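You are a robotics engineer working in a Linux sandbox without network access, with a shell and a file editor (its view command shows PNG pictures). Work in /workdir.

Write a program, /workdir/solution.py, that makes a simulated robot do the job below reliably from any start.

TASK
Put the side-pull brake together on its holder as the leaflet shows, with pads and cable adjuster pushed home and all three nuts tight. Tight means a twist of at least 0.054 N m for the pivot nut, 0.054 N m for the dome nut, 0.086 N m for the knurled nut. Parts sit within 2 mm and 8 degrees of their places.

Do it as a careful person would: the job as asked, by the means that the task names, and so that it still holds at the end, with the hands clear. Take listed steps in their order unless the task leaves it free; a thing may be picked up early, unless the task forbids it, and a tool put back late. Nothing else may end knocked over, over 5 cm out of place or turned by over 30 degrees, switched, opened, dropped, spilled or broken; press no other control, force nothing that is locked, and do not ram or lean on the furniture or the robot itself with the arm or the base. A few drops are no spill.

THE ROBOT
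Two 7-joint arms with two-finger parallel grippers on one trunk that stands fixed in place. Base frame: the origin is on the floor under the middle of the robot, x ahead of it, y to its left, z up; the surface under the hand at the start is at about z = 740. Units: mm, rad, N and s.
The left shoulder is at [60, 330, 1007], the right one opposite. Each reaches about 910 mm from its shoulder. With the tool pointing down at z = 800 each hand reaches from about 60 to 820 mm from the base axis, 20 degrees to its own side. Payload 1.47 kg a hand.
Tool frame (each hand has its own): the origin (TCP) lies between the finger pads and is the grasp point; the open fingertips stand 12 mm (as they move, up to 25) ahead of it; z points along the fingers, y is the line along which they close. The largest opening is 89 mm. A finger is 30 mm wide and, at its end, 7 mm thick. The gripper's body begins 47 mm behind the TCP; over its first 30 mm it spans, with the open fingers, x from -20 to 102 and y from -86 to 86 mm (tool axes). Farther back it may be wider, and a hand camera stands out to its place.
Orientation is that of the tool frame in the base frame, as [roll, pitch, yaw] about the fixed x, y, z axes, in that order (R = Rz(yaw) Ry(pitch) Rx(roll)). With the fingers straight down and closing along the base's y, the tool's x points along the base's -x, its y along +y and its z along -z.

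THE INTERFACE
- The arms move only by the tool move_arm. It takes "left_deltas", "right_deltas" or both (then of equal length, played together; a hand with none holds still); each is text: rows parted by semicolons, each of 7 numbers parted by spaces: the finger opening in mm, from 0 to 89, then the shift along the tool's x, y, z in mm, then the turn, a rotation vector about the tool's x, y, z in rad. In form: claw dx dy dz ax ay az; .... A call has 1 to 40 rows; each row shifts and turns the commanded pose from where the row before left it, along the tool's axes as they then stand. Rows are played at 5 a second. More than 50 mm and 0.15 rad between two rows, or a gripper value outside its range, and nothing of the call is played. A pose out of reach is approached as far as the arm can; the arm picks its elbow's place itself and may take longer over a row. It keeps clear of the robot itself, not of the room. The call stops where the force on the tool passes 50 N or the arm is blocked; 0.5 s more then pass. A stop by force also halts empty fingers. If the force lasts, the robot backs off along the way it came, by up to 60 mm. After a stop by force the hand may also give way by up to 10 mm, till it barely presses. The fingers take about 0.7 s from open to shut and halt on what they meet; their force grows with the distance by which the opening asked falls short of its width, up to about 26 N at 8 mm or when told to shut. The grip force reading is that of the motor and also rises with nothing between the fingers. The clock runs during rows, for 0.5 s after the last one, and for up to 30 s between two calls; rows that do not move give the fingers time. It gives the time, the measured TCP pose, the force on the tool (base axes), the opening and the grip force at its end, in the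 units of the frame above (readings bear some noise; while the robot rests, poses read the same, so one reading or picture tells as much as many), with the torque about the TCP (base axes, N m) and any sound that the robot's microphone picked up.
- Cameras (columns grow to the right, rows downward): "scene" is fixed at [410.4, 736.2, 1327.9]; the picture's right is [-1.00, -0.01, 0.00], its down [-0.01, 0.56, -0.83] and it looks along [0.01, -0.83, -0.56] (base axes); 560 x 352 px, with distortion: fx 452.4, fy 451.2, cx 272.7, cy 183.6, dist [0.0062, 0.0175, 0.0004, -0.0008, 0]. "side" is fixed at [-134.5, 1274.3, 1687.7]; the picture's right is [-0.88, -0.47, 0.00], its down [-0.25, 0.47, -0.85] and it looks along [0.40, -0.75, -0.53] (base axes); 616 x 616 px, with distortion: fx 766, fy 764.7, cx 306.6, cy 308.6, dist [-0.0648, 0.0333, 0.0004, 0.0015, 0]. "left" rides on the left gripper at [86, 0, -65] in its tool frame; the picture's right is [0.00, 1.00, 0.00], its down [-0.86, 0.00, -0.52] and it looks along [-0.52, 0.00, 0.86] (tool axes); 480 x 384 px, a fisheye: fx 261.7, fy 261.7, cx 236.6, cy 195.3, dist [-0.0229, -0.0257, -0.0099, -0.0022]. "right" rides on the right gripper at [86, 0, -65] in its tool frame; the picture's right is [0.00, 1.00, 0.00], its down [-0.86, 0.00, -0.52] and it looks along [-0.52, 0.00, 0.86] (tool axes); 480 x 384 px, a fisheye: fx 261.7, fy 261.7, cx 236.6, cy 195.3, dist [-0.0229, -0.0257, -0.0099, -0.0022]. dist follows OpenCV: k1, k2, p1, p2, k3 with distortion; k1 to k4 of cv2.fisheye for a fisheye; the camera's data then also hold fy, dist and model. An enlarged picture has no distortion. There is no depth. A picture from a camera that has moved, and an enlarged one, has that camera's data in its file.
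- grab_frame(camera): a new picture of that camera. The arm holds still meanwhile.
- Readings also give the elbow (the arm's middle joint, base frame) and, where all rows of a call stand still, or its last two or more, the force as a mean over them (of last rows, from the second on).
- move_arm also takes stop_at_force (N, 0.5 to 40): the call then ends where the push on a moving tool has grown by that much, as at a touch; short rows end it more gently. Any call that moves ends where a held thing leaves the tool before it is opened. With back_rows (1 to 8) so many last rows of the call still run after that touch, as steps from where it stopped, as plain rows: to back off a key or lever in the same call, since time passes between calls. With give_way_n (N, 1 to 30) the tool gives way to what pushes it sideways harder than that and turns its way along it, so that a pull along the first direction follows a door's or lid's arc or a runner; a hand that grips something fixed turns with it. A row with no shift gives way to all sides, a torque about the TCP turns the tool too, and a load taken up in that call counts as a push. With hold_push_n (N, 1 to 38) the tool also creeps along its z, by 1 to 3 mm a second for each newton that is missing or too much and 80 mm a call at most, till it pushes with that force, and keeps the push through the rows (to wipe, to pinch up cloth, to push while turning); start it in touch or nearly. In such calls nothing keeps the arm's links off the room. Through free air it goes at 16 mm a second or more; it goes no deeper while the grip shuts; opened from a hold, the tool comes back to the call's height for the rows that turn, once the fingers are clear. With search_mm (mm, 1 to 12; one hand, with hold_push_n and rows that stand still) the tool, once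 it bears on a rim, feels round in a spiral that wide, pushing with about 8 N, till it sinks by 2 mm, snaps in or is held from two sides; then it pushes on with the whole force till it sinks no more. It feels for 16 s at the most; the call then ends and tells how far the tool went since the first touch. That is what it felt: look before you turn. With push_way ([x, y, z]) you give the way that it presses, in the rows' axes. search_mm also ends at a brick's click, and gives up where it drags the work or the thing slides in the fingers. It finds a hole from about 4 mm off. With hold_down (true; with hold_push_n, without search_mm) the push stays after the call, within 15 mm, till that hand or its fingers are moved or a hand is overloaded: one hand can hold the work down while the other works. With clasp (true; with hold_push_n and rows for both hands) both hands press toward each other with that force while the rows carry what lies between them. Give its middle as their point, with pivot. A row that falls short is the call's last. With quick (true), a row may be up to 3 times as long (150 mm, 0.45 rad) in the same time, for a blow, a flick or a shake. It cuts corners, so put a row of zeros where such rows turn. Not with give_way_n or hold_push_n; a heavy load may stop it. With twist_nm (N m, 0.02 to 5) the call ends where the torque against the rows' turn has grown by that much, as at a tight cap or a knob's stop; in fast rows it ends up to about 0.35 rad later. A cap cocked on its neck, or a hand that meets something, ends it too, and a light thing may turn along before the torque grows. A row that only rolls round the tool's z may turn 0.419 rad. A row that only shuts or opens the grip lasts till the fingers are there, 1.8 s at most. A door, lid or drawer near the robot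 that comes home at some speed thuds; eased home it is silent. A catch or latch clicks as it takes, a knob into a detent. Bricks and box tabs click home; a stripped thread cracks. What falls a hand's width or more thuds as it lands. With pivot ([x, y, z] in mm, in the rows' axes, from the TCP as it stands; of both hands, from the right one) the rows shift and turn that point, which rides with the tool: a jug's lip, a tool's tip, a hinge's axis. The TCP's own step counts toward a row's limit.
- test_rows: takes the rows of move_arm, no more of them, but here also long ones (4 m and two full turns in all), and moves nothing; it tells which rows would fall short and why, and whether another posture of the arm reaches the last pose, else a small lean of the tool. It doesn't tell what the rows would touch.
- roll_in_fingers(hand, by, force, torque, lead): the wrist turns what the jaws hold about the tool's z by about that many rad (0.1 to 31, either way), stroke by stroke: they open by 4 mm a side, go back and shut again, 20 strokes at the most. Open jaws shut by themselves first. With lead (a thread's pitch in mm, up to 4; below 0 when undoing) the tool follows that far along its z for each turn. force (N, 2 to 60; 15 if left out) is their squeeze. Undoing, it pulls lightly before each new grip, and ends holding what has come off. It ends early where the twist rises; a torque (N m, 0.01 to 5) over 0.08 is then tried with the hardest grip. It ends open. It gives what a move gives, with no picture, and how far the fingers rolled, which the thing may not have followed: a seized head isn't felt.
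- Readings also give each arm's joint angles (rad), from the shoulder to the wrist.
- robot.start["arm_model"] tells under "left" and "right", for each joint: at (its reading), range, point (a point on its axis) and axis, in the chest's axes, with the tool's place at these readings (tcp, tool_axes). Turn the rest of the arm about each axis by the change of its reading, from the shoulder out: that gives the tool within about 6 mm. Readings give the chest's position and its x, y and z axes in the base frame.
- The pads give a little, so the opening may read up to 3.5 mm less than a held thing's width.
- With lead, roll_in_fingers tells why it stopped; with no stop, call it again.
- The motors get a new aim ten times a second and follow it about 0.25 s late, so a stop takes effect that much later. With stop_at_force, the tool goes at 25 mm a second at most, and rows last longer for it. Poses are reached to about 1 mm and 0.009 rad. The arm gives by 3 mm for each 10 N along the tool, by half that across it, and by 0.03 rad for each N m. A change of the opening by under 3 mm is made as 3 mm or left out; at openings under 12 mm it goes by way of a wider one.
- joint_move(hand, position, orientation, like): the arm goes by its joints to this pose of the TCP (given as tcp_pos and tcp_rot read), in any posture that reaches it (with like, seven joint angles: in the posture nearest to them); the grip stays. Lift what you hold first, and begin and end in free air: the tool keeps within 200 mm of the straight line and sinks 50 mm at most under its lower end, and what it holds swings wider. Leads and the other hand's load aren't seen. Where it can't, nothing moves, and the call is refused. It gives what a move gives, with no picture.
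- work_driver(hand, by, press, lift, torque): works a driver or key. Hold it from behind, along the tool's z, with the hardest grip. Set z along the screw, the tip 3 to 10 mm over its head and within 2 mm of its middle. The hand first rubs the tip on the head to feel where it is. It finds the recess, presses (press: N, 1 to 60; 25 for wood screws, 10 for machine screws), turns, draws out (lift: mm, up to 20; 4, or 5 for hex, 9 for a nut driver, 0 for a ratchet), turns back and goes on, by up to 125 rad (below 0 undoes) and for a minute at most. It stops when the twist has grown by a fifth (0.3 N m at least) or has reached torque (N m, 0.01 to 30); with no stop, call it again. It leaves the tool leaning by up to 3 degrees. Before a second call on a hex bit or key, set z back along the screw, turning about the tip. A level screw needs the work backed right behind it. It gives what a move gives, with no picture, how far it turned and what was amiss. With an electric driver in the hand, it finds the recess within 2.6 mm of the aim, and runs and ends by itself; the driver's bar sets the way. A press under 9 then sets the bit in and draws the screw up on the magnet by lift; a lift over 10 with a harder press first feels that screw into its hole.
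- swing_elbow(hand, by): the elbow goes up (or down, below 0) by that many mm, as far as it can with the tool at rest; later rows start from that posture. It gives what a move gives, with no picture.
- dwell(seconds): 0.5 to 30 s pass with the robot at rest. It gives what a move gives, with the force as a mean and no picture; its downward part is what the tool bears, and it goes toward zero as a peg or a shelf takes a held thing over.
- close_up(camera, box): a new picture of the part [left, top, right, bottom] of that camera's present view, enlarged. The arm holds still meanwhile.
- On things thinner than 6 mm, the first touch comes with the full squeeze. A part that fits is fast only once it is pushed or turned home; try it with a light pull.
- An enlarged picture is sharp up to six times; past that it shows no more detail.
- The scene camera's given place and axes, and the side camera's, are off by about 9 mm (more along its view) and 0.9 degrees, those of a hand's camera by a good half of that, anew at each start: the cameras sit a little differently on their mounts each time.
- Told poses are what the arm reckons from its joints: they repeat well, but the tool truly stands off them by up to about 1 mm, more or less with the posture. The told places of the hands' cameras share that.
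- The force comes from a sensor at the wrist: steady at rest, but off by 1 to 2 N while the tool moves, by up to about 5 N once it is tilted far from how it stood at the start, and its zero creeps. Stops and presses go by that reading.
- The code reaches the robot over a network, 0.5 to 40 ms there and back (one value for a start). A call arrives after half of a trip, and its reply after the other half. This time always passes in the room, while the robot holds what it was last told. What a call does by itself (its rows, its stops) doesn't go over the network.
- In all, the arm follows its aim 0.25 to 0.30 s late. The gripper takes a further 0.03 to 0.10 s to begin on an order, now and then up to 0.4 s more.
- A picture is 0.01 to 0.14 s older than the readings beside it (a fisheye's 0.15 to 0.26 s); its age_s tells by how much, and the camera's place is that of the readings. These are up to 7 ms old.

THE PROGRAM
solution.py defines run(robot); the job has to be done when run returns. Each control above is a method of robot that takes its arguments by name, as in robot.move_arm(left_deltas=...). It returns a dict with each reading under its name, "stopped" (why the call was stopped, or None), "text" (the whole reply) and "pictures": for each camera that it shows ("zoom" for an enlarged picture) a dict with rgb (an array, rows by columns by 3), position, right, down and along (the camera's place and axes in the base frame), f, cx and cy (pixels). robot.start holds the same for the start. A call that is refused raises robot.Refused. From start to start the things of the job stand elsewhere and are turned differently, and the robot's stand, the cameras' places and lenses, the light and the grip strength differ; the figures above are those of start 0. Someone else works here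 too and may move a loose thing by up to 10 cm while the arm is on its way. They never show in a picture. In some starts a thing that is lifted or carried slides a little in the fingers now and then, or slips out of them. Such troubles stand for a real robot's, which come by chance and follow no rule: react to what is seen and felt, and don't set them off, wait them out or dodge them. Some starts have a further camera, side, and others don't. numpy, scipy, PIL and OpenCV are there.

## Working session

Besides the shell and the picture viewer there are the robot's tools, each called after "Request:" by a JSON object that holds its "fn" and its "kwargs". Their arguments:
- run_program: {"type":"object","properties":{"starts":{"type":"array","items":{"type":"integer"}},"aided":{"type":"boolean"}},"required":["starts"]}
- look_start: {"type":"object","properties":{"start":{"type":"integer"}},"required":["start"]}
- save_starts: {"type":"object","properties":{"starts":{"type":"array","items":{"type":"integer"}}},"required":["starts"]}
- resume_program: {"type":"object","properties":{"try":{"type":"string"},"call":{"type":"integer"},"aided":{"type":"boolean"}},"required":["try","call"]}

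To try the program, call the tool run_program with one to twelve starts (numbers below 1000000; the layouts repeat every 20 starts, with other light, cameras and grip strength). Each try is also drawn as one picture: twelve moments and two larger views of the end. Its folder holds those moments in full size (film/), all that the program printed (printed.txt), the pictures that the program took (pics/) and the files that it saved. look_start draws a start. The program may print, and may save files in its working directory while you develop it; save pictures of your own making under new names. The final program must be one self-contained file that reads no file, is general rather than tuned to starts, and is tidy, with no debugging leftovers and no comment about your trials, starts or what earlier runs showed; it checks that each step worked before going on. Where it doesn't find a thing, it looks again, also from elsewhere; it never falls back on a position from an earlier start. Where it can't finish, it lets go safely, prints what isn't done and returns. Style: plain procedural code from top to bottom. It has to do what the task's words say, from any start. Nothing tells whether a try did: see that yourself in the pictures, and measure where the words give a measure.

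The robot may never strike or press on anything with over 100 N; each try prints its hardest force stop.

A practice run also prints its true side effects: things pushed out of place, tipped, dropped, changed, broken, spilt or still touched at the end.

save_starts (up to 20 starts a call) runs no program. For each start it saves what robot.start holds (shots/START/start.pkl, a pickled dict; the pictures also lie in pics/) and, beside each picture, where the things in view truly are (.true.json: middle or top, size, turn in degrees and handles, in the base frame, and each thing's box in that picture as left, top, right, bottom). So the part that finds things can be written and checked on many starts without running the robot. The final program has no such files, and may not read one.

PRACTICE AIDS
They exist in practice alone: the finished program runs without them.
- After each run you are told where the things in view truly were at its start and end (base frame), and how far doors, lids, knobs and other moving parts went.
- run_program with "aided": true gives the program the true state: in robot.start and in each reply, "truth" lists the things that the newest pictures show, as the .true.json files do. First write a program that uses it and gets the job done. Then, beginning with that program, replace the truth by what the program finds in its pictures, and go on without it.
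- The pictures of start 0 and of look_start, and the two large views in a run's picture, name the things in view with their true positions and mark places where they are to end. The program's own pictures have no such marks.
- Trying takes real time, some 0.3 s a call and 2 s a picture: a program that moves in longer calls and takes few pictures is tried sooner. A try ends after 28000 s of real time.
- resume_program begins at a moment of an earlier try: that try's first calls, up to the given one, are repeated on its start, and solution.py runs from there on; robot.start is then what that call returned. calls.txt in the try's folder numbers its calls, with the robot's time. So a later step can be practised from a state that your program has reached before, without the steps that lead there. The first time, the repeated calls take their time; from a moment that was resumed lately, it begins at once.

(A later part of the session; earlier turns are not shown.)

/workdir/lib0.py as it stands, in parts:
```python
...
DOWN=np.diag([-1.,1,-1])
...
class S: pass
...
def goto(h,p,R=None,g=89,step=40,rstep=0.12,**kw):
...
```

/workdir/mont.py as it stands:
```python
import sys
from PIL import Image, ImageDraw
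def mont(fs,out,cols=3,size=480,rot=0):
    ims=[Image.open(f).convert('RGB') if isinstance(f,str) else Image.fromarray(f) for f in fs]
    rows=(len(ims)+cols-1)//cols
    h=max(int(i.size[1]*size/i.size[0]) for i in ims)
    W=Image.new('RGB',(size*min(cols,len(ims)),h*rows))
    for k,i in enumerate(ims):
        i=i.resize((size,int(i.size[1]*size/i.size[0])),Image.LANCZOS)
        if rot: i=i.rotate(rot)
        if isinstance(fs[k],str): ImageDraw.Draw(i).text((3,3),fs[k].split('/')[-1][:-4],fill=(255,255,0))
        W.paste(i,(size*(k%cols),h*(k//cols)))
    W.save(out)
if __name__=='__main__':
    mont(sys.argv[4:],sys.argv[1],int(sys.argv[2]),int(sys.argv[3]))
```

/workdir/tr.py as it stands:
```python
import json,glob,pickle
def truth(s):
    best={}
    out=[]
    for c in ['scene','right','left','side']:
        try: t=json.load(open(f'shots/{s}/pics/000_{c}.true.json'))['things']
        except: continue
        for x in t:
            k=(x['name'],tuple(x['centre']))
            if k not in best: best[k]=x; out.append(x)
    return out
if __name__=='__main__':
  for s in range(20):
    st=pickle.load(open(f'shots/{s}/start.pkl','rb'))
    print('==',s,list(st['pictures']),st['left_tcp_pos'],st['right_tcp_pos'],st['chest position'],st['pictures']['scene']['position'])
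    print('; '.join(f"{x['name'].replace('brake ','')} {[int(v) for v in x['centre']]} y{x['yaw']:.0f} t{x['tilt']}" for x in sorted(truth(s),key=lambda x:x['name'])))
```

View /workdir/pics/a.png

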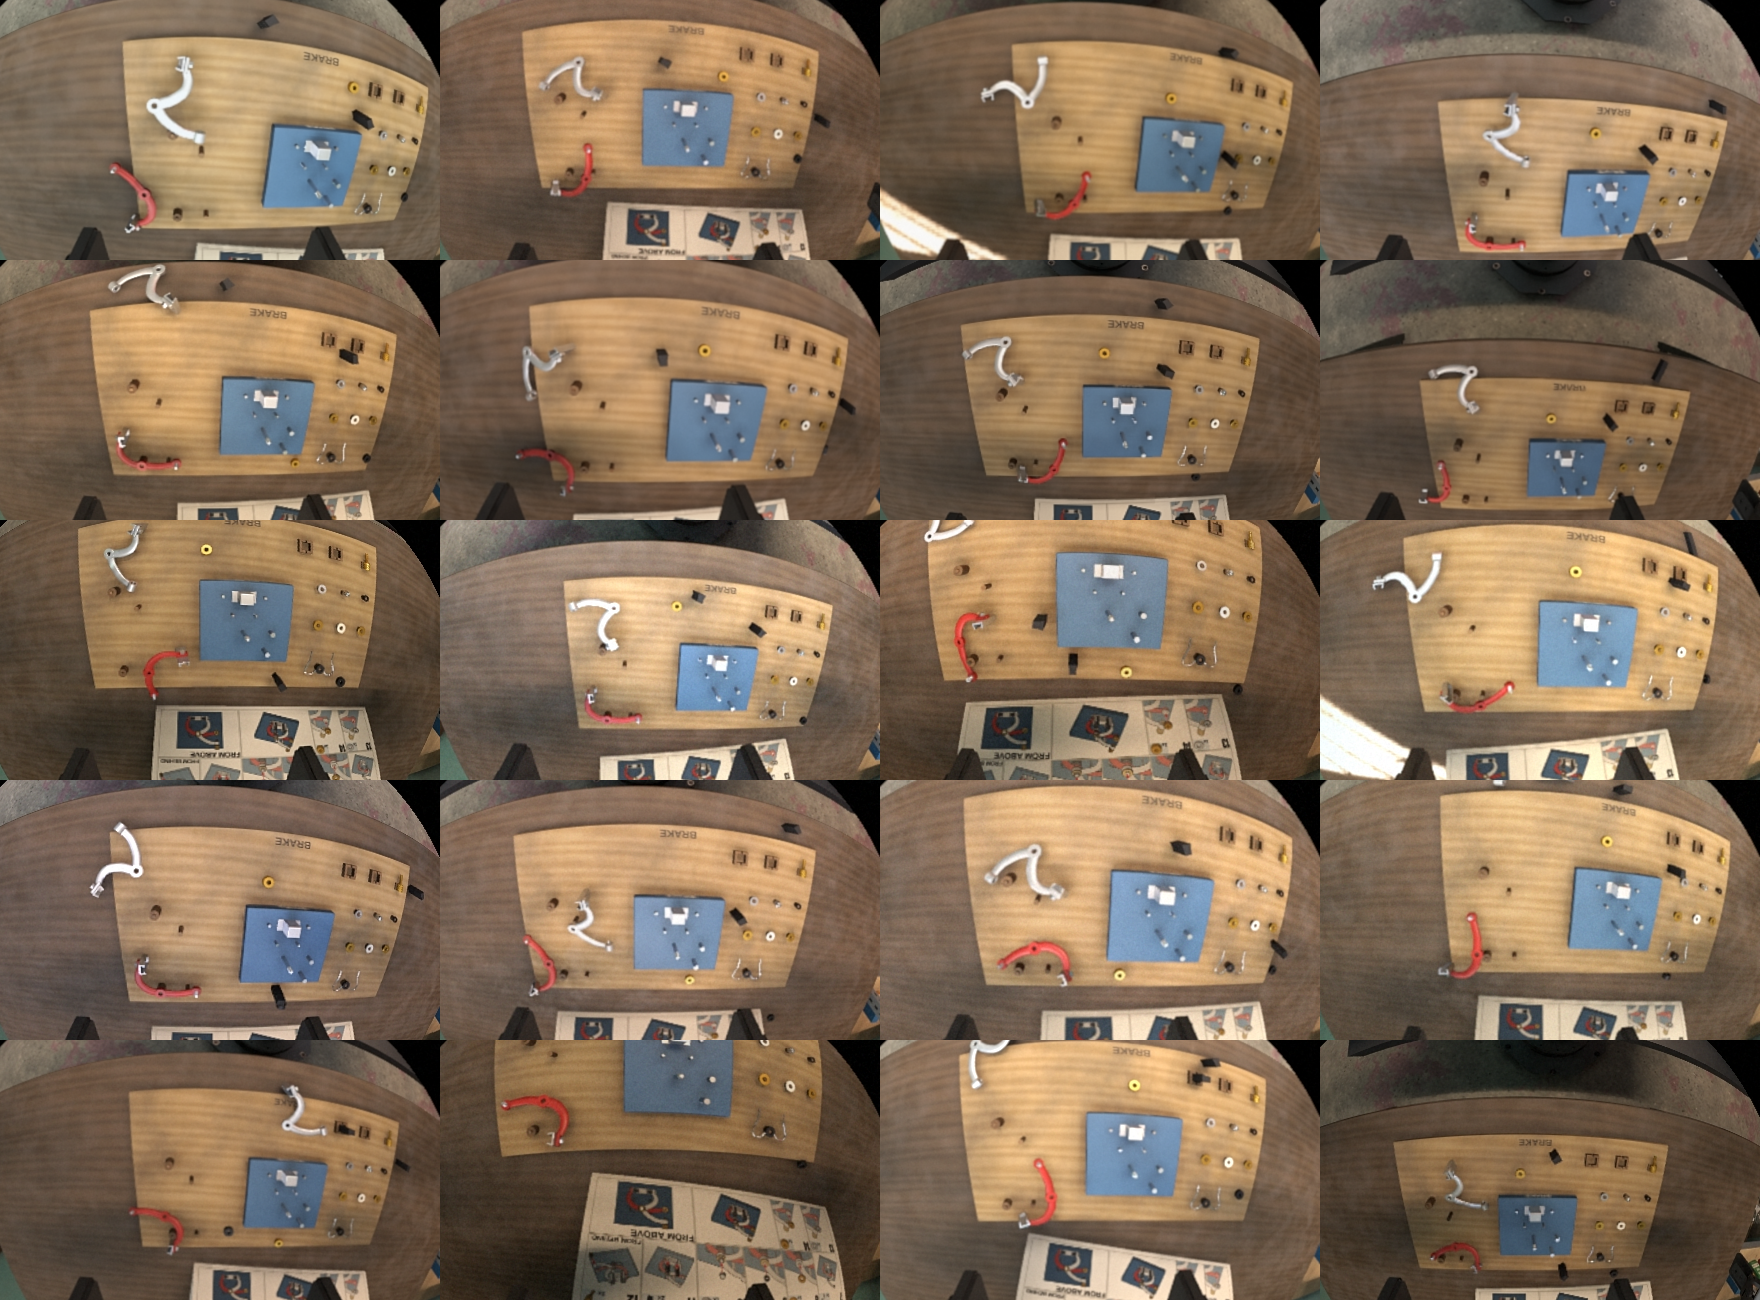

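```bash
cd /workdir; cat lib0.py > solution.py; cat >> solution.py <<'E'
def mv(h,rows,**kw):
    S.r=S.robot.move_arm(**{h+'_deltas':rows},**kw); r=S.r
    print(rows[:40].ljust(40),r['clock'],r[h+'_tcp_pos'],r[h+'_tcp_rot'],r[h+'_ft_force'],r[h+'_gripper_width'],r[h+'_grasp_force'],r['stopped'])
    return r
def run(robot):
    S.robot=robot; S.r=robot.start
    print(robot.start['truth'][:2] if 'truth' in robot.start else None)
    print([m for m in dir(robot) if not m.startswith('_')])
    goto('right',[400,-400,1050])
    h='left'
    goto(h,[440,40,850],DOWN)
    for i in range(3): mv(h,"89 0 0 0 0 0 0")
    S.r=robot.dwell(seconds=2); print(S.r['left_tcp_pos'])
    for i in range(6): mv(h,"89 0.2 0 0 0 0 0")
    for i in range(6): mv(h,"89 -0.2 0 0 0 0 0")
    for i in range(4): mv(h,"89 0 0.3 0 0 0 0")
    for i in range(4): mv(h,"89 0 -0.3 0 0 0 0")
    for i in range(3): mv(h,"89 0 0 0.3 0 0 0")
    for i in range(3): mv(h,"89 0 0 -0.3 0 0 0")
    for i in range(3): mv(h,"89 0 0 0 0.004 0 0")
    for i in range(3): mv(h,"89 0 0 0 -0.004 0 0")
    goto(h,[430,40,800],DOWN)
    for g in (89,60,40,25,17,10,0):
        goto(h,[425,-40+75,785],DOWN,g=g) if g==89 else None
        if g==89: goto(h,[425,-150,830],DOWN,g=g); goto(h,[425,-140,800],DOWN,g=g) ; goto(h,[425,-140,830],DOWN,g=g)
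        break
    goto(h,[440,230,830],DOWN)
    goto(h,[520,260,830],DOWN)
    for g in (89,60,40,25,17,10,0):
        goto(h,[520,260,780],DOWN,g=g)
        mv(h,f"{g} 0 0 0 0 0 0;"*4+f"{g} 0 0 0 0 0 0")
        r=mv(h,f"{g} 0 0 1 0 0 0;"*34+f"{g} 0 0 1 0 0 0",stop_at_force=3)
        if g==89: print(r['text'])
        mv(h,f"{g} 0 0 0 0 0 0;"*2+f"{g} 0 0 0 0 0 0")
        mv(h,f"{g} 0 0 -0.5 0 0 0")
        mv(h,f"{g} 0 0 -0.5 0 0 0")
        goto(h,[520,260,790],DOWN,g=g)
        robot.close_up(camera=h,box=[140,150,340,350])
E
sed -i '/goto(h,\[430,40,800\],DOWN)/,/break/d' solution.py; sed -i 's/520,260/520,290/g' solution.py; tail -20 solution.py | head -8
```

```text
    for i in range(6): mv(h,"89 0.2 0 0 0 0 0")
    for i in range(6): mv(h,"89 -0.2 0 0 0 0 0")
    for i in range(4): mv(h,"89 0 0.3 0 0 0 0")
    for i in range(4): mv(h,"89 0 -0.3 0 0 0 0")
    for i in range(3): mv(h,"89 0 0 0.3 0 0 0")
    for i in range(3): mv(h,"89 0 0 -0.3 0 0 0")
    for i in range(3): mv(h,"89 0 0 0 0.004 0 0")
    for i in range(3): mv(h,"89 0 0 0 -0.004 0 0")
```

Request:
{"fn": "run_program", "kwargs": {"starts": [3], "aided": true}}

```text
start 3: the program ran to its end; ended at 113 s after 96 calls; force stops 0; side effects: none; picture: runs/005_start3/film.png
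truly, at the start (base frame, mm): pivot spacer middle [702.0, 51.0, 744.0], turned -110.0 degrees; return spring middle [635.0, 70.0, 760.0], turned -90.0 degrees; brass washer middle [570.0, 145.0, 758.0], turned -90.0 degrees; red brake arm middle [624.0, -242.0, 766.0], turned -90.0 degrees; nylon washer middle [570.0, 100.0, 758.0], turned -90.0 degrees; silver brake arm middle [447.0, -214.0, 756.0], turned -101.0 degrees; brass washer middle [570.0, 55.0, 758.0], turned -90.0 degrees; brake pad middle [382.0, 125.0, 761.0], turned -168.0 degrees; brake pad middle [473.0, -12.0, 770.0], turned -47.0 degrees; cable adjuster middle [442.0, 145.0, 755.0], turned -90.0 degrees; cable washer middle [510.0, 55.0, 758.0], turned -90.0 degrees; pivot nut middle [510.0, 145.0, 759.0], turned -90.0 degrees; dome nut middle [510.0, 100.0, 762.0], turned -90.0 degrees; knurled nut middle [451.0, -96.0, 753.0], turned -141.0 degrees; brake board middle [545.0, -70.0, 758.0], turned -90.0 degrees; brake holder middle [571.0, -64.0, 779.0], turned -90.0 degrees
truly, at the end (base frame, mm): pivot spacer middle [702.0, 51.0, 744.0], turned -110.0 degrees; return spring middle [635.0, 70.0, 760.0], turned -90.0 degrees; brass washer middle [570.0, 145.0, 758.0], turned -90.0 degrees; red brake arm middle [624.0, -242.0, 766.0], turned -90.0 degrees; nylon washer middle [570.0, 100.0, 758.0], turned -90.0 degrees; silver brake arm middle [447.0, -214.0, 756.0], turned -101.0 degrees; brass washer middle [570.0, 55.0, 758.0], turned -90.0 degrees; brake pad middle [382.0, 125.0, 761.0], turned -168.0 degrees; brake pad middle [473.0, -12.0, 770.0], turned -47.0 degrees; cable adjuster middle [442.0, 145.0, 755.0], turned -90.0 degrees; cable washer middle [510.0, 55.0, 758.0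], turned -90.0 degrees; pivot nut middle [510.0, 145.0, 759.0], turned -90.0 degrees; dome nut middle [510.0, 100.0, 762.0], turned -90.0 degrees; knurled nut middle [451.0, -96.0, 753.0], turned -141.0 degrees; brake holder middle [571.0, -64.0, 779.0], turned -90.0 degrees; brake board middle [545.0, -70.0, 758.0], turned -90.0 degrees
 1.6] 16.7 0.0 stopped in row 17 (left hand): the force on the tool changed by as much as was asked; the commanded pose now lies on the row's line, as far along as the tool got
17 0 0 0 0 0 0;17 0 0 0 0 0 0;17 0 0 0 0 88.9 [520.4, 289.3, 764.7] [3.141, 0.003, -3.135] [-0.1, 0.0, 1.8] 16.7 0.1 None
17 0 0 -0.5 0 0 0                        89.7 [520.3, 289.3, 764.7] [3.141, 0.003, -3.135] [-0.1, 0.2, 0.7] 16.7 0.1 None
17 0 0 -0.5 0 0 0                        90.4 [520.5, 289.0, 765.6] [3.141, 0.003, -3.135] [-0.2, 0.0, 0.2] 16.7 0.0 None
goto left [520. 290. 790.] -> [519.5 290.7 789.3] rot err 0.005 None [0.0, 0.3, -0.1]
goto left [520. 290. 780.] -> [520.2 290.3 780.8] rot err 0.003 None [0.0, 0.2, 0.4]
10 0 0 0 0 0 0;10 0 0 0 0 0 0;10 0 0 0 0 94.1 [520.2, 290.3, 780.8] [-3.142, 0.003, 3.142] [0.2, 0.1, 0.4] 9.9 0.1 None
10 0 0 1 0 0 0;10 0 0 1 0 0 0;10 0 0 1 0 98.4 [521.1, 290.0, 764.6] [-3.142, 0.003, 3.142] [0.1, -0.1, 0.6] 9.9 0.1 stopped in row 19 (left hand): the force on the tool changed by as much as was asked; the commanded pose now lies on the row's line, as far along as the tool got
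10 0 0 0 0 0 0;10 0 0 0 0 0 0;10 0 0 0 0 99.6 [520.9, 290.1, 764.6] [-3.142, 0.003, 3.142] [0.1, -0.1, 0.3] 9.9 0.0 None
10 0 0 -0.5 0 0 0                        100.3 [521.0, 290.1, 764.6] [-3.142, 0.003, 3.142] [0.0, 0.1, 0.6] 9.9 0.1 None
10 0 0 -0.5 0 0 0                        101.1 [520.8, 290.0, 765.7] [-3.142, 0.003, 3.142] [0.1, 0.0, 0.2] 9.9 0.0 None
goto left [520. 290. 790.] -> [518.8 290.5 789.5] rot err 0.002 None [-0.3, 0.3, 0.2]
goto left [520. 290. 780.] -> [520.8 289.1 780.5] rot err 0.003 None [0.0, 0.0, 0.4]
0 0 0 0 0 0 0;0 0 0 0 0 0 0;0 0 0 0 0 0  104.8 [520.8, 289.1, 780.5] [-3.141, 0.002, -3.14] [-0.2, -0.1, 0.3] 0.0 21.4 None
0 0 0 1 0 0 0;0 0 0 1 0 0 0;0 0 0 1 0 0  109.1 [520.9, 289.2, 763.6] [-3.141, 0.0, -3.14] [0.2, -0.1, 0.1] 0.0 21.2 stopped in row 19 (left hand): the force on the tool changed by as much as was asked; the commanded pose now lies on the row's line, as far along as the tool got
0 0 0 0 0 0 0;0 0 0 0 0 0 0;0 0 0 0 0 0  110.2 [521.0, 289.1, 763.6] [-3.141, 0.0, -3.14] [0.0, 0.0, 0.3] 0.0 21.0 None
0 0 0 -0.5 0 0 0                         111.0 [521.0, 289.1, 763.6] [-3.141, 0.002, -3.14] [0.3, -0.2, 0.4] 0.0 21.0 None
0 0 0 -0.5 0 0 0                         111.8 [521.0, 289.1, 765.0] [-3.141, 0.002, -3.14] [0.1, -0.3, 0.2] 0.0 20.8 None
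goto left [520. 290. 790.] -> [519.8 290.5 790.2] rot err 0.007 None [-0.3, 0.4, 0.0]
```

```bash
cd /workdir; head -c 9000 runs/005_start3/printed.txt | cut -c1-150 | sed 's/   */ /g' | head -48; grep "stopped in row" runs/005_start3/printed.txt | cut -c38-130
```

```text
[{'name': 'pivot spacer', 'centre': [702.0, 51.0, 744.0], 'size': [18.0, 18.0, 8.0], 'yaw': -110.0, 'tilt': 0, 'foot_top_z': [740.0, 748.0]}, {'name':
['Refused', 'start']
goto right [ 400. -400. 1050.] -> [ 399.4 -400. 1049.5] rot err 0.005 None [0.1, 0.2, 0.2]
goto left [440. 40. 850.] -> [440.4 39.7 849.8] rot err 0.006 None [0.4, -0.2, 0.9]
89 0 0 0 0 0 0 4.4 [440.0, 40.0, 849.8] [-3.141, -0.002, -3.14] [0.0, 0.0, 0.5] 88.9 0.1 None
89 0 0 0 0 0 0 5.1 [440.0, 40.0, 849.8] [-3.141, -0.002, -3.14] [0.1, -0.1, 0.3] 88.9 0.1 None
89 0 0 0 0 0 0 5.9 [440.0, 40.0, 849.8] [-3.141, -0.002, -3.14] [0.0, 0.0, 0.4] 88.9 0.1 None
[440.0, 40.0, 849.8]
89 0.2 0 0 0 0 0 9.2 [440.0, 40.0, 849.8] [-3.141, -0.002, -3.14] [0.0, 0.0, 0.5] 88.9 0.1 None
89 0.2 0 0 0 0 0 9.9 [440.0, 40.0, 849.8] [-3.141, -0.002, -3.14] [0.0, 0.1, 0.4] 88.9 0.1 None
89 0.2 0 0 0 0 0 10.7 [439.2, 39.9, 850.0] [-3.141, -0.002, -3.14] [0.2, -0.2, 0.4] 88.9 0.0 None
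89 0.2 0 0 0 0 0 11.4 [439.2, 40.0, 849.9] [-3.141, -0.002, -3.14] [0.1, 0.0, 0.2] 88.9 0.1 None
89 0.2 0 0 0 0 0 12.2 [439.2, 40.0, 849.9] [-3.141, -0.002, -3.14] [0.1, -0.1, 0.3] 88.9 0.1 None
89 0.2 0 0 0 0 0 13.0 [439.2, 40.0, 849.9] [-3.141, -0.002, -3.14] [0.0, -0.1, 0.1] 88.9 0.0 None
89 -0.2 0 0 0 0 0 13.7 [439.2, 40.0, 849.9] [-3.141, -0.002, -3.14] [0.0, -0.2, 0.3] 88.9 0.2 None
89 -0.2 0 0 0 0 0 14.5 [439.2, 40.0, 849.9] [-3.141, -0.002, -3.14] [0.1, -0.1, 0.3] 88.9 0.1 None
89 -0.2 0 0 0 0 0 15.2 [439.2, 40.0, 849.9] [-3.141, -0.002, -3.14] [0.1, -0.2, 0.2] 88.9 0.0 None
89 -0.2 0 0 0 0 0 16.0 [439.2, 40.0, 849.9] [-3.141, -0.002, -3.14] [0.1, -0.2, 0.2] 88.9 0.1 None
89 -0.2 0 0 0 0 0 16.8 [440.1, 40.0, 849.5] [-3.141, -0.002, -3.14] [-0.1, 0.1, 0.3] 88.9 0.2 None
89 -0.2 0 0 0 0 0 17.5 [440.1, 39.9, 849.6] [-3.141, -0.002, -3.14] [-0.1, -0.2, 0.3] 88.9 0.0 None
89 0 0.3 0 0 0 0 18.3 [440.1, 39.9, 849.6] [-3.141, -0.002, -3.14] [0.1, -0.1, 0.4] 88.9 0.0 None
89 0 0.3 0 0 0 0 19.1 [440.1, 39.9, 849.6] [-3.141, -0.002, -3.14] [0.0, -0.1, 0.3] 88.9 0.0 None
89 0 0.3 0 0 0 0 19.8 [440.2, 41.1, 849.6] [-3.141, -0.002, -3.14] [-0.2, 0.0, 0.3] 88.9 0.1 None
89 0 0.3 0 0 0 0 20.6 [440.1, 41.0, 849.6] [-3.141, -0.002, -3.14] [0.1, 0.0, 0.3] 88.9 0.0 None
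89 0 -0.3 0 0 0 0 21.3 [440.1, 41.0, 849.6] [-3.141, -0.002, -3.14] [-0.2, -0.1, 0.3] 88.9 0.0 None
89 0 -0.3 0 0 0 0 22.1 [440.1, 41.0, 849.6] [-3.141, -0.002, -3.14] [0.0, -0.2, 0.3] 88.9 0.0 None
89 0 -0.3 0 0 0 0 22.9 [440.1, 40.0, 849.7] [-3.141, -0.002, -3.14] [0.0, -0.2, 0.2] 88.9 0.0 None
89 0 -0.3 0 0 0 0 23.6 [440.1, 40.1, 849.7] [-3.141, -0.002, -3.14] [0.1, -0.1, 0.2] 88.9 0.0 None
89 0 0 0.3 0 0 0 24.4 [440.1, 40.1, 849.7] [-3.141, -0.002, -3.14] [0.1, 0.0, 0.2] 88.9 0.1 None
89 0 0 0.3 0 0 0 25.1 [440.1, 40.1, 849.7] [-3.141, -0.002, -3.14] [0.1, 0.1, 0.1] 88.9 0.1 None
89 0 0 0.3 0 0 0 25.9 [440.1, 40.1, 849.7] [-3.141, -0.002, -3.14] [-0.1, 0.0, 0.0] 88.9 0.0 None
89 0 0 -0.3 0 0 0 26.7 [440.1, 40.1, 849.7] [-3.141, -0.002, -3.14] [-0.1, -0.1, 0.1] 88.9 0.0 None
89 0 0 -0.3 0 0 0 27.4 [440.1, 40.1, 849.7] [-3.141, -0.002, -3.14] [0.1, -0.2, 0.2] 88.9 0.0 None
89 0 0 -0.3 0 0 0 28.2 [440.1, 40.1, 849.7] [-3.141, -0.002, -3.14] [-0.1, -0.1, 0.1] 88.9 0.0 None
89 0 0 0 0.004 0 0 28.9 [440.1, 40.1, 849.7] [-3.141, -0.002, -3.14] [0.0, 0.1, 0.3] 88.9 0.0 None
89 0 0 0 0.004 0 0 29.7 [440.1, 40.1, 849.8] [-3.133, -0.004, -3.14] [0.0, 0.1, 0.0] 88.9 0.0 None
89 0 0 0 0.004 0 0 30.5 [440.2, 40.2, 849.7] [-3.133, -0.004, -3.14] [0.0, 0.1, 0.1] 88.9 0.0 None
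89 0 0 0 -0.004 0 0 31.2 [440.2, 40.2, 849.7] [-3.133, -0.004, -3.14] [-0.2, -0.1, -0.2] 88.9 0.1 None
89 0 0 0 -0.004 0 0 32.0 [440.2, 40.2, 849.7] [-3.133, -0.004, -3.14] [0.0, -0.1, -0.2] 88.9 0.2 None
89 0 0 0 -0.004 0 0 32.8 [440.2, 40.1, 849.7] [-3.142, -0.002, -3.14] [0.1, -0.1, -0.2] 88.9 0.1 None
goto left [440. 230. 830.] -> [439.1 230.1 829.8] rot err 0.004 None [-0.4, -0.7, 0.1]
goto left [520. 290. 830.] -> [520.9 288.7 831.1] rot err 0.005 None [-0.5, -0.2, -0.3]
goto left [520. 290. 780.] -> [520.5 290.9 780.7] rot err 0.003 None [0.1, 0.2, 0.7]
89 0 0 0 0 0 0;89 0 0 0 0 0 0;89 0 0 0 0 38.0 [519.8, 291.2, 780.0] [3.141, 0.002, 3.14] [0.0, 0.1, 0.3] 88.9 0.0 None
89 0 0 1 0 0 0;89 0 0 1 0 0 0;89 0 0 1 0 44.9 [521.0, 290.6, 751.8] [3.141, 0.002, 3.14] [0.1, -0.3, 0.7] 88.9 0.0 stopped in row 32 (left hand): the 
clock: 44.9
left_tcp_pos: [521.0, 290.6, 751.8]
left_tcp_rot: [3.141, 0.002, 3.14]
1 0 44.9 [521.0, 290.6, 751.8] [3.141, 0.002, 3.14] [0.1, -0.3, 0.7] 88.9 0.0 stopped in row 
rce on the tool changed by as much as was asked; the commanded pose now lies on the row's lin
1 0 56.3 [520.1, 289.8, 760.6] [3.14, -0.005, 3.14] [-0.2, 0.2, 0.8] 60.0 0.1 stopped in row 
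1 0 66.9 [520.5, 289.8, 763.7] [3.14, -0.005, 3.14] [-0.4, 0.1, 0.6] 39.9 0.0 stopped in row 
1 0 77.4 [520.4, 289.8, 764.6] [3.14, -0.003, 3.14] [0.0, 0.1, 0.6] 24.7 0.0 stopped in row 1
1 0 87.8 [520.4, 289.3, 764.7] [3.141, 0.003, -3.135] [-0.3, 0.0, 1.6] 16.7 0.0 stopped in ro
1 0 98.4 [521.1, 290.0, 764.6] [-3.142, 0.003, 3.142] [0.1, -0.1, 0.6] 9.9 0.1 stopped in row
 0  109.1 [520.9, 289.2, 763.6] [-3.141, 0.0, -3.14] [0.2, -0.1, 0.1] 0.0 21.2 stopped in row
```

```bash
cd /workdir; cat > lib0.py <<'E'
import numpy as np, pickle, cv2
from scipy.spatial.transform import Rotation as Rot
def Rof(rpy): return Rot.from_euler('xyz',rpy).as_matrix()
DOWN=np.diag([-1.,1,-1])
def Rz(a): return Rot.from_rotvec([0,0,a]).as_matrix()
def Ry(a): return Rot.from_rotvec([0,a,0]).as_matrix()
def Rx(a): return Rot.from_rotvec([a,0,0]).as_matrix()
class S: cmd={}; g={'left':89,'right':89}; pics=[]
LOG=open('log.txt','w')
def log(*a): print(*a,file=LOG,flush=True)
def pose(h): return np.array(S.r[h+'_tcp_pos'],float),Rof(S.r[h+'_tcp_rot'])
def init(robot):
    S.robot=robot; S.r=robot.start
    for h in ('left','right'): S.cmd[h]=pose(h)
def goto(h,p,R=None,g=None,step=40,rstep=0.12,hold=0,quiet=False,**kw):
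    p0,R0=S.cmd[h]
    if R is None: R=R0
    if g is None: g=S.g[h]
    S.g[h]=g
    p=np.array(p,float)
    rv=Rot.from_matrix(R0.T@R).as_rotvec()
    n=int(max(1,np.ceil(np.linalg.norm(p-p0)/step-1e-6),np.ceil(np.linalg.norm(rv)/rstep)))
    rows=[]
    for i in range(n):
        Ri=R0@Rot.from_rotvec(rv*i/n).as_matrix()
        d=Ri.T@(p-p0)/n
        rows.append(f"{g} "+" ".join(f"{v:.5f}" for v in [*d,*(rv/n)]))
    rows+=[f"{g} 0 0 0 0 0 0"]*hold
    S.r=S.robot.move_arm(**{h+'_deltas':";".join(rows)},**kw)
    p1,R1=pose(h)
    S.cmd[h]=(p,R)
    if S.r['stopped']:
        u=(p-p0)/max(1e-9,np.linalg.norm(p-p0)); S.cmd[h]=(p0+u*((p1-p0)@u),R)
    elif np.linalg.norm(p1-p)>4: S.cmd[h]=(p1,R1); log('SHORT',S.r['text'][:300])
    if not quiet: log('goto',h,S.r['clock'],p.round(1),'err',(p1-p).round(1),(1000*Rot.from_matrix(R1@R.T).as_rotvec()).round(0),S.r[h+'_ft_force'],S.r[h+'_gripper_width'],S.r[h+'_grasp_force'],(S.r['stopped'] or '')[:60])
    return S.r
CAMP=np.array([86.,0,-65]); CAMA=np.array([-0.5175,0,0.8557])
def look(h,t,R,dist,half,tag=''):
    t=np.array(t,float)
    p=t-R@(CAMP+CAMA*dist)
    goto(h,p,R,hold=3)
    return snap(h,t,half,tag)
def snap(h,t,half,tag='',cam=None):
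    cam=cam or h
    p,R=pose(cam)
    C=np.array([[0,1,0],[-0.8557,0,-0.5175],CAMA])
    q=C@(R.T@(np.array(t,float)-p)-CAMP); th=np.arctan2(np.hypot(q[0],q[1]),q[2])
    r=261.7*th*(1-0.0229*th**2-0.0257*th**4); u=q[:2]/max(1e-9,np.hypot(q[0],q[1]))*r+[236.6,195.3]
    w=261.7*half/np.linalg.norm(q)
    r=S.robot.close_up(camera=cam,box=[max(0,u[0]-w),max(0,u[1]-w),min(480,u[0]+w),min(384,u[1]+w)])
    z=r['pictures']['zoom']; z['tag']=tag; z['hand']=cam; z['tcp']=pose(cam); z['other']=pose(h); z['w']=S.r[h+'_gripper_width']; S.pics.append(z)
    return z
def save(): pickle.dump(S.pics,open('pics.pkl','wb'))
E
cat lib0.py > solution.py; cat >> solution.py <<'E'
def run(robot):
    init(robot)
    goto('right',[400,-400,1050])
    h='left'
    P=np.array([500,0,860.])
    goto(h,P,DOWN,hold=2)
    rng=np.random.default_rng(0)
    log('small xy with 3 mm z steps')
    for i in range(10):
        goto(h,P+[*rng.uniform(-.5,.5,2),3*(i%2)+3])
    log('small xy with 10 mm z steps, hold')
    for i in range(8):
        goto(h,P+[*rng.uniform(-.5,.5,2),10*(i%2)+10],hold=2)
    log('descent')
    for i in range(8):
        goto(h,P+[0,0,15-i*5],step=0.7)
    log('3 mm jumps')
    for i in range(10):
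        goto(h,P+rng.uniform(-3,3,3))
    log('big jumps')
    for i in range(8):
        goto(h,P+[0,0,60]+rng.uniform(-50,50,3),Rz(rng.uniform(0,1))@DOWN,hold=2)
    # calibration views of holder and pegs
    H=[571,-64,785]
    for yaw,pit in [(0,0),(0,-0.5),(1.0,0),(2.0,0),(3.0,0),(3.0,0.5),(3.8,-0.3),(2.5,-0.3)]:
        if yaw==0 or 1: look('left',H,Rz(yaw)@Ry(pit)@DOWN,240,85,'holder')
    for yaw,pit in [(2.5,0.5),(1.3,0),(0,0),(0,-0.4)]:
        look('left',[560,100,758],Rz(yaw)@Ry(pit)@DOWN,240,95,'pegs')
    goto(h,[560,-64,900],DOWN,hold=2)
    for g in (89,60,40,25,17,10):
        goto(h,[560,-64,900],DOWN,g=g,hold=5)
        p,R=pose(h); snap(h,p+R@[0,0,10],30+g/2,'finger')
    goto(h,[610,0,1030],Ry(-0.75)@DOWN,g=89,hold=2)
    robot.grab_frame(camera='left')
    save()
E
```

```text
(no output)
```

Request:
{"fn": "run_program", "kwargs": {"starts": [3]}}

```text
start 3: the program ran to its end; ended at 108 s after 85 calls; force stops 0; side effects: none; picture: runs/006_start3/film.png
truly, at the start (base frame, mm): pivot spacer middle [702.0, 51.0, 744.0], turned -110.0 degrees; return spring middle [635.0, 70.0, 760.0], turned -90.0 degrees; brass washer middle [570.0, 145.0, 758.0], turned -90.0 degrees; red brake arm middle [624.0, -242.0, 766.0], turned -90.0 degrees; nylon washer middle [570.0, 100.0, 758.0], turned -90.0 degrees; silver brake arm middle [447.0, -214.0, 756.0], turned -101.0 degrees; brass washer middle [570.0, 55.0, 758.0], turned -90.0 degrees; brake pad middle [382.0, 125.0, 761.0], turned -168.0 degrees; brake pad middle [473.0, -12.0, 770.0], turned -47.0 degrees; cable adjuster middle [442.0, 145.0, 755.0], turned -90.0 degrees; cable washer middle [510.0, 55.0, 758.0], turned -90.0 degrees; pivot nut middle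 [510.0, 145.0, 759.0], turned -90.0 degrees; dome nut middle [510.0, 100.0, 762.0], turned -90.0 degrees; knurled nut middle [451.0, -96.0, 753.0], turned -141.0 degrees; brake board middle [545.0, -70.0, 758.0], turned -90.0 degrees; brake holder middle [571.0, -64.0, 779.0], turned -90.0 degrees
truly, at the end (base frame, mm): pivot spacer middle [702.0, 51.0, 744.0], turned -110.0 degrees; return spring middle [635.0, 70.0, 760.0], turned -90.0 degrees; brass washer middle [570.0, 145.0, 758.0], turned -90.0 degrees; red brake arm middle [624.0, -242.0, 766.0], turned -90.0 degrees; nylon washer middle [570.0, 100.0, 758.0], turned -90.0 degrees; silver brake arm middle [447.0, -214.0, 756.0], turned -101.0 degrees; brass washer middle [570.0, 55.0, 758.0], turned -90.0 degrees; brake pad middle [382.0, 125.0, 761.0], turned -168.0 degrees; brake pad middle [473.0, -12.0, 770.0], turned -47.0 degrees; cable adjuster middle [442.0, 145.0, 755.0], turned -90.0 degrees; cable washer middle [510.0, 55.0, 758.0], turned -90.0 degrees; pivot nut middle [510.0, 145.0, 759.0], turned -90.0 degrees; dome nut middle [510.0, 100.0, 762.0], turned -90.0 degrees; knurled nut middle [451.0, -96.0, 753.0], turned -141.0 degrees; brake holder middle [571.0, -64.0, 779.0], turned -90.0 degrees; brake board middle [545.0, -70.0, 758.0], turned -90.0 degrees
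```

```bash
cd /workdir; ls runs/006_start3; cut -c1-110 runs/006_start3/log.txt | sed 's/goto left //; s/   */ /g; s/\] \[[^]]*\] 88.*/]/'
```

```text
calls.txt
film
film.png
log.txt
pics
pics.pkl
printed.txt
solution.py
goto right 1.6 [ 400. -400. 1050.] err [-0.7 -0.7 -0.3] [4. 0. 2.]
4.1 [500. 0. 860.] err [ 0.1 -0.9 -0.3] [-1. 2. 2.]
small xy with 3 mm z steps
4.9 [ 5.001e+02 -2.000e-01 8.630e+02] err [-0. -0.7 -0.3] [-1. 2. 2.]
5.7 [ 4.995e+02 -5.000e-01 8.660e+02] err [ 0.3 -1.4 -0.3] [-1. 2. 2.]
6.4 [5.003e+02 4.000e-01 8.630e+02] err [-0.1 -0.6 -0.8] [-1. 2. 2.]
7.2 [5.001e+02 2.000e-01 8.660e+02] err [-0.4 -1.1 -0.3] [-1. 2. 2.]
7.9 [5.00e+02 4.00e-01 8.63e+02] err [ 0.3 -1.1 -0.6] [-1. 2. 2.]
8.7 [ 5.003e+02 -5.000e-01 8.660e+02] err [-0. -0.5 -0.2] [-1. 2. 2.]
9.5 [ 5.004e+02 -5.000e-01 8.630e+02] err [ 0.1 -0.4 0.1] [-1. 2. 2.]
10.2 [ 5.002e+02 -3.000e-01 8.660e+02] err [-0. -0.8 0.4] [-1. 2. 2.]
11.0 [500.4 0. 863. ] err [ 0.1 -1. 0.2] [-1. 2. 2.]
11.8 [ 4.998e+02 -1.000e-01 8.660e+02] err [ 0.3 -0.6 -0.2] [-1. 2. 2.]
small xy with 10 mm z steps, hold
12.9 [ 4.995e+02 -4.000e-01 8.700e+02] err [ 0.3 -1.4 0.2] [-1. 2. 2.]
14.1 [5.002e+02 1.000e-01 8.800e+02] err [-0.2 -0.4 0.2] [-1. 2. 2.]
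15.2 [ 5.001e+02 -1.000e-01 8.700e+02] err [-0.2 -0.5 -0.5] [-1. 2. 2.]
16.4 [5.005e+02 5.000e-01 8.800e+02] err [ 0.3 -0.7 -0.3] [-1. 2. 2.]
17.6 [5.002e+02 2.000e-01 8.700e+02] err [ 0. -0.5 0.2] [-1. 2. 2.]
18.7 [ 5.002e+02 -1.000e-01 8.800e+02] err [ 0.3 -1. 0.1] [-1. 2. 2.]
19.9 [4.996e+02 2.000e-01 8.700e+02] err [-0. -0.5 -0.5] [-1. 2. 2.]
21.0 [ 5.0e+02 -2.0e-01 8.8e+02] err [-0.3 -0.5 0. ] [-1. 2. 2.]
descent
23.2 [500. 0. 875.] err [ 0.1 -0.6 -0.2] [-1. 2. 2.]
25.4 [500. 0. 870.] err [-0.3 -0.6 0. ] [-1. 2. 2.]
27.5 [500. 0. 865.] err [ 0.1 -0.8 0.5] [-1. 2. 2.]
29.7 [500. 0. 860.] err [ 0.2 -0.8 0.1] [-1. 2. 2.]
31.8 [500. 0. 855.] err [ 0.1 -0.9 1.2] [-1. 2. 2.]
34.0 [500. 0. 850.] err [ 0.2 -1. 0.7] [-1. 2. 2.]
36.2 [500. 0. 845.] err [-0.1 -0.9 1.1] [-1. 2. 2.]
38.3 [500. 0. 840.] err [ 0. -0.8 1.9] [-1. 2. 2.]
3 mm jumps
39.1 [499.9 2.3 862.6] err [-0.5 -1.1 0.8] [-1. 2. 2.]
39.8 [4.991e+02 4.000e-01 8.589e+02] err [-0.4 -1.6 1.6] [-1. 2. 2.]
40.6 [500.6 -1. 859.3] err [-0.4 -1.2 1. ] [-1. 2. 2.]
41.4 [502.3 -1.6 860.7] err [-0. -0.6 1.4] [-1. 4. 2.]
42.1 [497.5 2. 861.7] err [-0.1 -1.4 1.5] [-1. 2. 2.]
42.9 [498.4 2.3 857.4] err [-0.3 -0.7 1.4] [-1. 4. 2.]
43.6 [499. -2.1 859.7] err [-0.2 -1. 1.6] [-1. 2. 2.]
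44.4 [501.8 -1.6 857.3] err [-0.5 -1.1 2. ] [-1. 2. 2.]
45.2 [499.4 -1.8 857.5] err [-0.3 -1.6 1.8] [-1. 2. 2.]
45.9 [500.5 -1.2 861. ] err [-0.4 -1.1 1.6] [-1. 2. 2.]
big jumps
47.3 [470. 44.2 906.5] err [ 0.1 -0.8 1.3] [-2. -0. -2.]
49.9 [512.9 42.7 914. ] err [-0. -1.3 1. ] [-1. 2. 0.]
51.2 [500. -7.5 932. ] err [-0.4 -1.1 1. ] [-2. 2. -2.]
53.2 [544.9 -4. 945.8] err [-0.6 -0.8 1.1] [-3. 2. -2.]
54.5 [502.9 28.6 911.5] err [ 0.1 -1. 1.2] [-3. 0. 0.]
55.7 [521.1 43.2 881.5] err [-0.4 -1.5 0.8] [ 1. -2. 1.]
57.1 [542.7 46.8 871.5] err [-0.2 -0.7 0.9] [ 2. -1. 2.]
58.2 [548.1 45.7 884.9] err [-0.4 -0.9 1. ] [ 3. 0. -6.]
61.2 [532.8 -64. 925.4] err [-0.1 -1.8 1. ] [-1. -1. -2.]
63.4 [470.2 -64. 889.9] err [-0.4 -1.3 0.7] [-1. -1. 3.]
66.6 [550.4 -96.1 925.4] err [ 0.2 -1.4 1.5] [-5. -4. 2.]
69.6 [586.9 -98.7 925.4] err [ 0.4 -0.8 1.2] [-2. 1. -0.]
72.6 [608.8 -69.4 925.4] err [ 0.2 -1. 0.7] [ 1. -0. 4.]
74.8 [537.6 -59.2 926.5] err [ 0. -1.4 0.9] [3. 3. 4.]
78.0 [632.7 -16.3 907.8] err [-0.2 -0.6 0.9] [-1. 2. 3.]
SHORT clock: 79.2
left_tcp_pos: [632.2, -23.0, 909.1]
left_tcp_rot: [3.138, 0.3, 0.574]
left_ft_force: [0.2, 0.0, 0.4]
left_moment: [0.0, 0.03, -0.01]
left_gripper_width: 88.9
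left_grasp_force: 0.1
left_joint angles: [0.515, 1.211, -0.405, 0.326, 0.632, 1.792, 1.0]
left_elbow: [324.1, 204.0, 1065.0]
left 
79.2 [ 633.5 -110.7 907.8] err [-1.3 87.7 1.3] [ -4. 0. 1217.]
82.9 [532.9 120.2 899.5] err [-0.2 0.9 -0.2] [2. 1. 1.]
86.3 [549.8 63.2 898.4] err [ 0.6 0.6 -0.7] [0. 2. 2.]
89.7 [521.8 100. 898.4] err [ 0.8 0.6 -0.7] [-2. -2. -4.]
91.7 [470.2 100. 872.4] err [ 0.5 0.2 -0.2] [1. 2. 2.]
93.7 [560. -64. 900.] err [ 0.7 0.2 -0.6] [1. 2. 2.]
95.4 [560. -64. 900.] err [ 0.7 0.3 -0.4] [1. 0. 2.]
97.8 [560. -64. 900.] err [ 0.7 0.3 -0.4] [1. 0. 2.] [-0.2, 0.0, 0.4] 60.0 0.1 
99.8 [560. -64. 900.] err [ 0.7 0.3 -0.4] [1. 0. 2.] [-0.1, 0.0, 0.2] 39.9 0.0 
101.8 [560. -64. 900.] err [ 0.7 0.2 -0.4] [1. 0. 2.] [0.0, 0.0, 0.5] 24.7 0.1 
103.8 [560. -64. 900.] err [ 0.7 0.3 -0.4] [1. 0. 2.] [0.0, 0.2, 0.3] 16.7 0.0 
105.8 [560. -64. 900.] err [ 0.7 0.3 -0.4] [1. 0. 2.] [0.0, 0.1, 0.3] 9.9 0.0 
108.2 [ 610. 0. 1030.] err [ 0.9 -0.3 0.2] [ 4. -2. 0.]
```

```bash
cd /workdir
cat > tri.py <<'E'
import json,numpy as np
def cam(f):
    c=json.load(open(f)); return c
def ray(c,u):
    d=np.array(c['along'])+np.array(c['right'])*(u[0]-c['cx'])/c['f']+np.array(c['down'])*(u[1]-c['cy'])/c['f']
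    return np.array(c['position']),d/np.linalg.norm(d)
def tri(obs):
    A=np.zeros((3,3));b=np.zeros(3)
    for c,u in obs:
        o,d=ray(c,u);M=np.eye(3)-np.outer(d,d);A+=M;b+=M@o
    return np.linalg.solve(A,b)
if __name__=='__main__':
    D='runs/004_start3/pics/'
    a,b,c=[cam(D+f'{n}_zoom.json') for n in('006','008','010')]
    for n,ua,ub in [('bolt',(204,294),(212,303)),('post1',(333,247),(338,233)),('post2',(306,330),(308,291)),('stop-',(107,86),(104,110)),('stop+',(303,88),(316,112)),('sp-',(153,173),(158,181)),('sp+',(258,173),(265,182)),('b1',(171,85),(173,149)),('b2',(236,85),(241,149)),('b3',(235,135),(240,181)),('b4',(172,135),(175,181)),('c1',(49,327),(64,255)),('c2',(402,329),(401,257)),('pl1',(150,57),(148,78)),('pl2',(261,58),(271,79)),('pl3',(260,107),(268,116))]:
        print(n,tri([(a,ua),(b,ub)]).round(1))
    a,b,c=[cam(D+f'{n}_zoom.json') for n in('035','037','040')]
    for n,ua,ub in [('hub',(247,397),(195,298)),('stud',(461,393),(396,323)),('shoe1',(146,180),(66,201)),('shoe2',(146,242),(75,243)),('tip1',(178,187),(102,206)),('tip2',(178,236),(108,238))]:
        print(n,tri([(a,ua),(b,ub)]).round(1))
E
python3 tri.py; python3 -c "
import pickle
from mont import mont
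P=pickle.load(open('runs/006_start3/pics.pkl','rb'))
mont([p['rgb'] for p in P[12:18]],'pics/a.png',3,400)
"
```

```text
bolt [578.1 -73.1 800.9]
post1 [576.4 -32.2 776.7]
post2 [605.5 -40.1 783.4]
stop- [ 524.6 -101.5  768.8]
stop+ [524.9 -43.5 769.4]
sp- [551.1 -89.1 773.7]
sp+ [550.8 -56.8 774.3]
b1 [517.9 -81.  787. ]
b2 [517.9 -63.6 787. ]
b3 [533.  -64.  786.3]
b4 [533.  -81.7 786.2]
c1 [ 622.8 -134.2  759.2]
c2 [623.4  -1.1 759.8]
pl1 [517.1 -88.9 764.3]
pl2 [517.3 -56.  764.6]
pl3 [532.9 -56.2 764.1]
hub [ 648.5 -255.4  769.6]
stud [ 644.8 -197.4  780.5]
shoe1 [ 586.6 -282.1  782.1]
shoe2 [ 603.2 -282.5  782. ]
tip1 [ 588.5 -273.8  782.1]
tip2 [ 601.6 -274.1  781.7]
```

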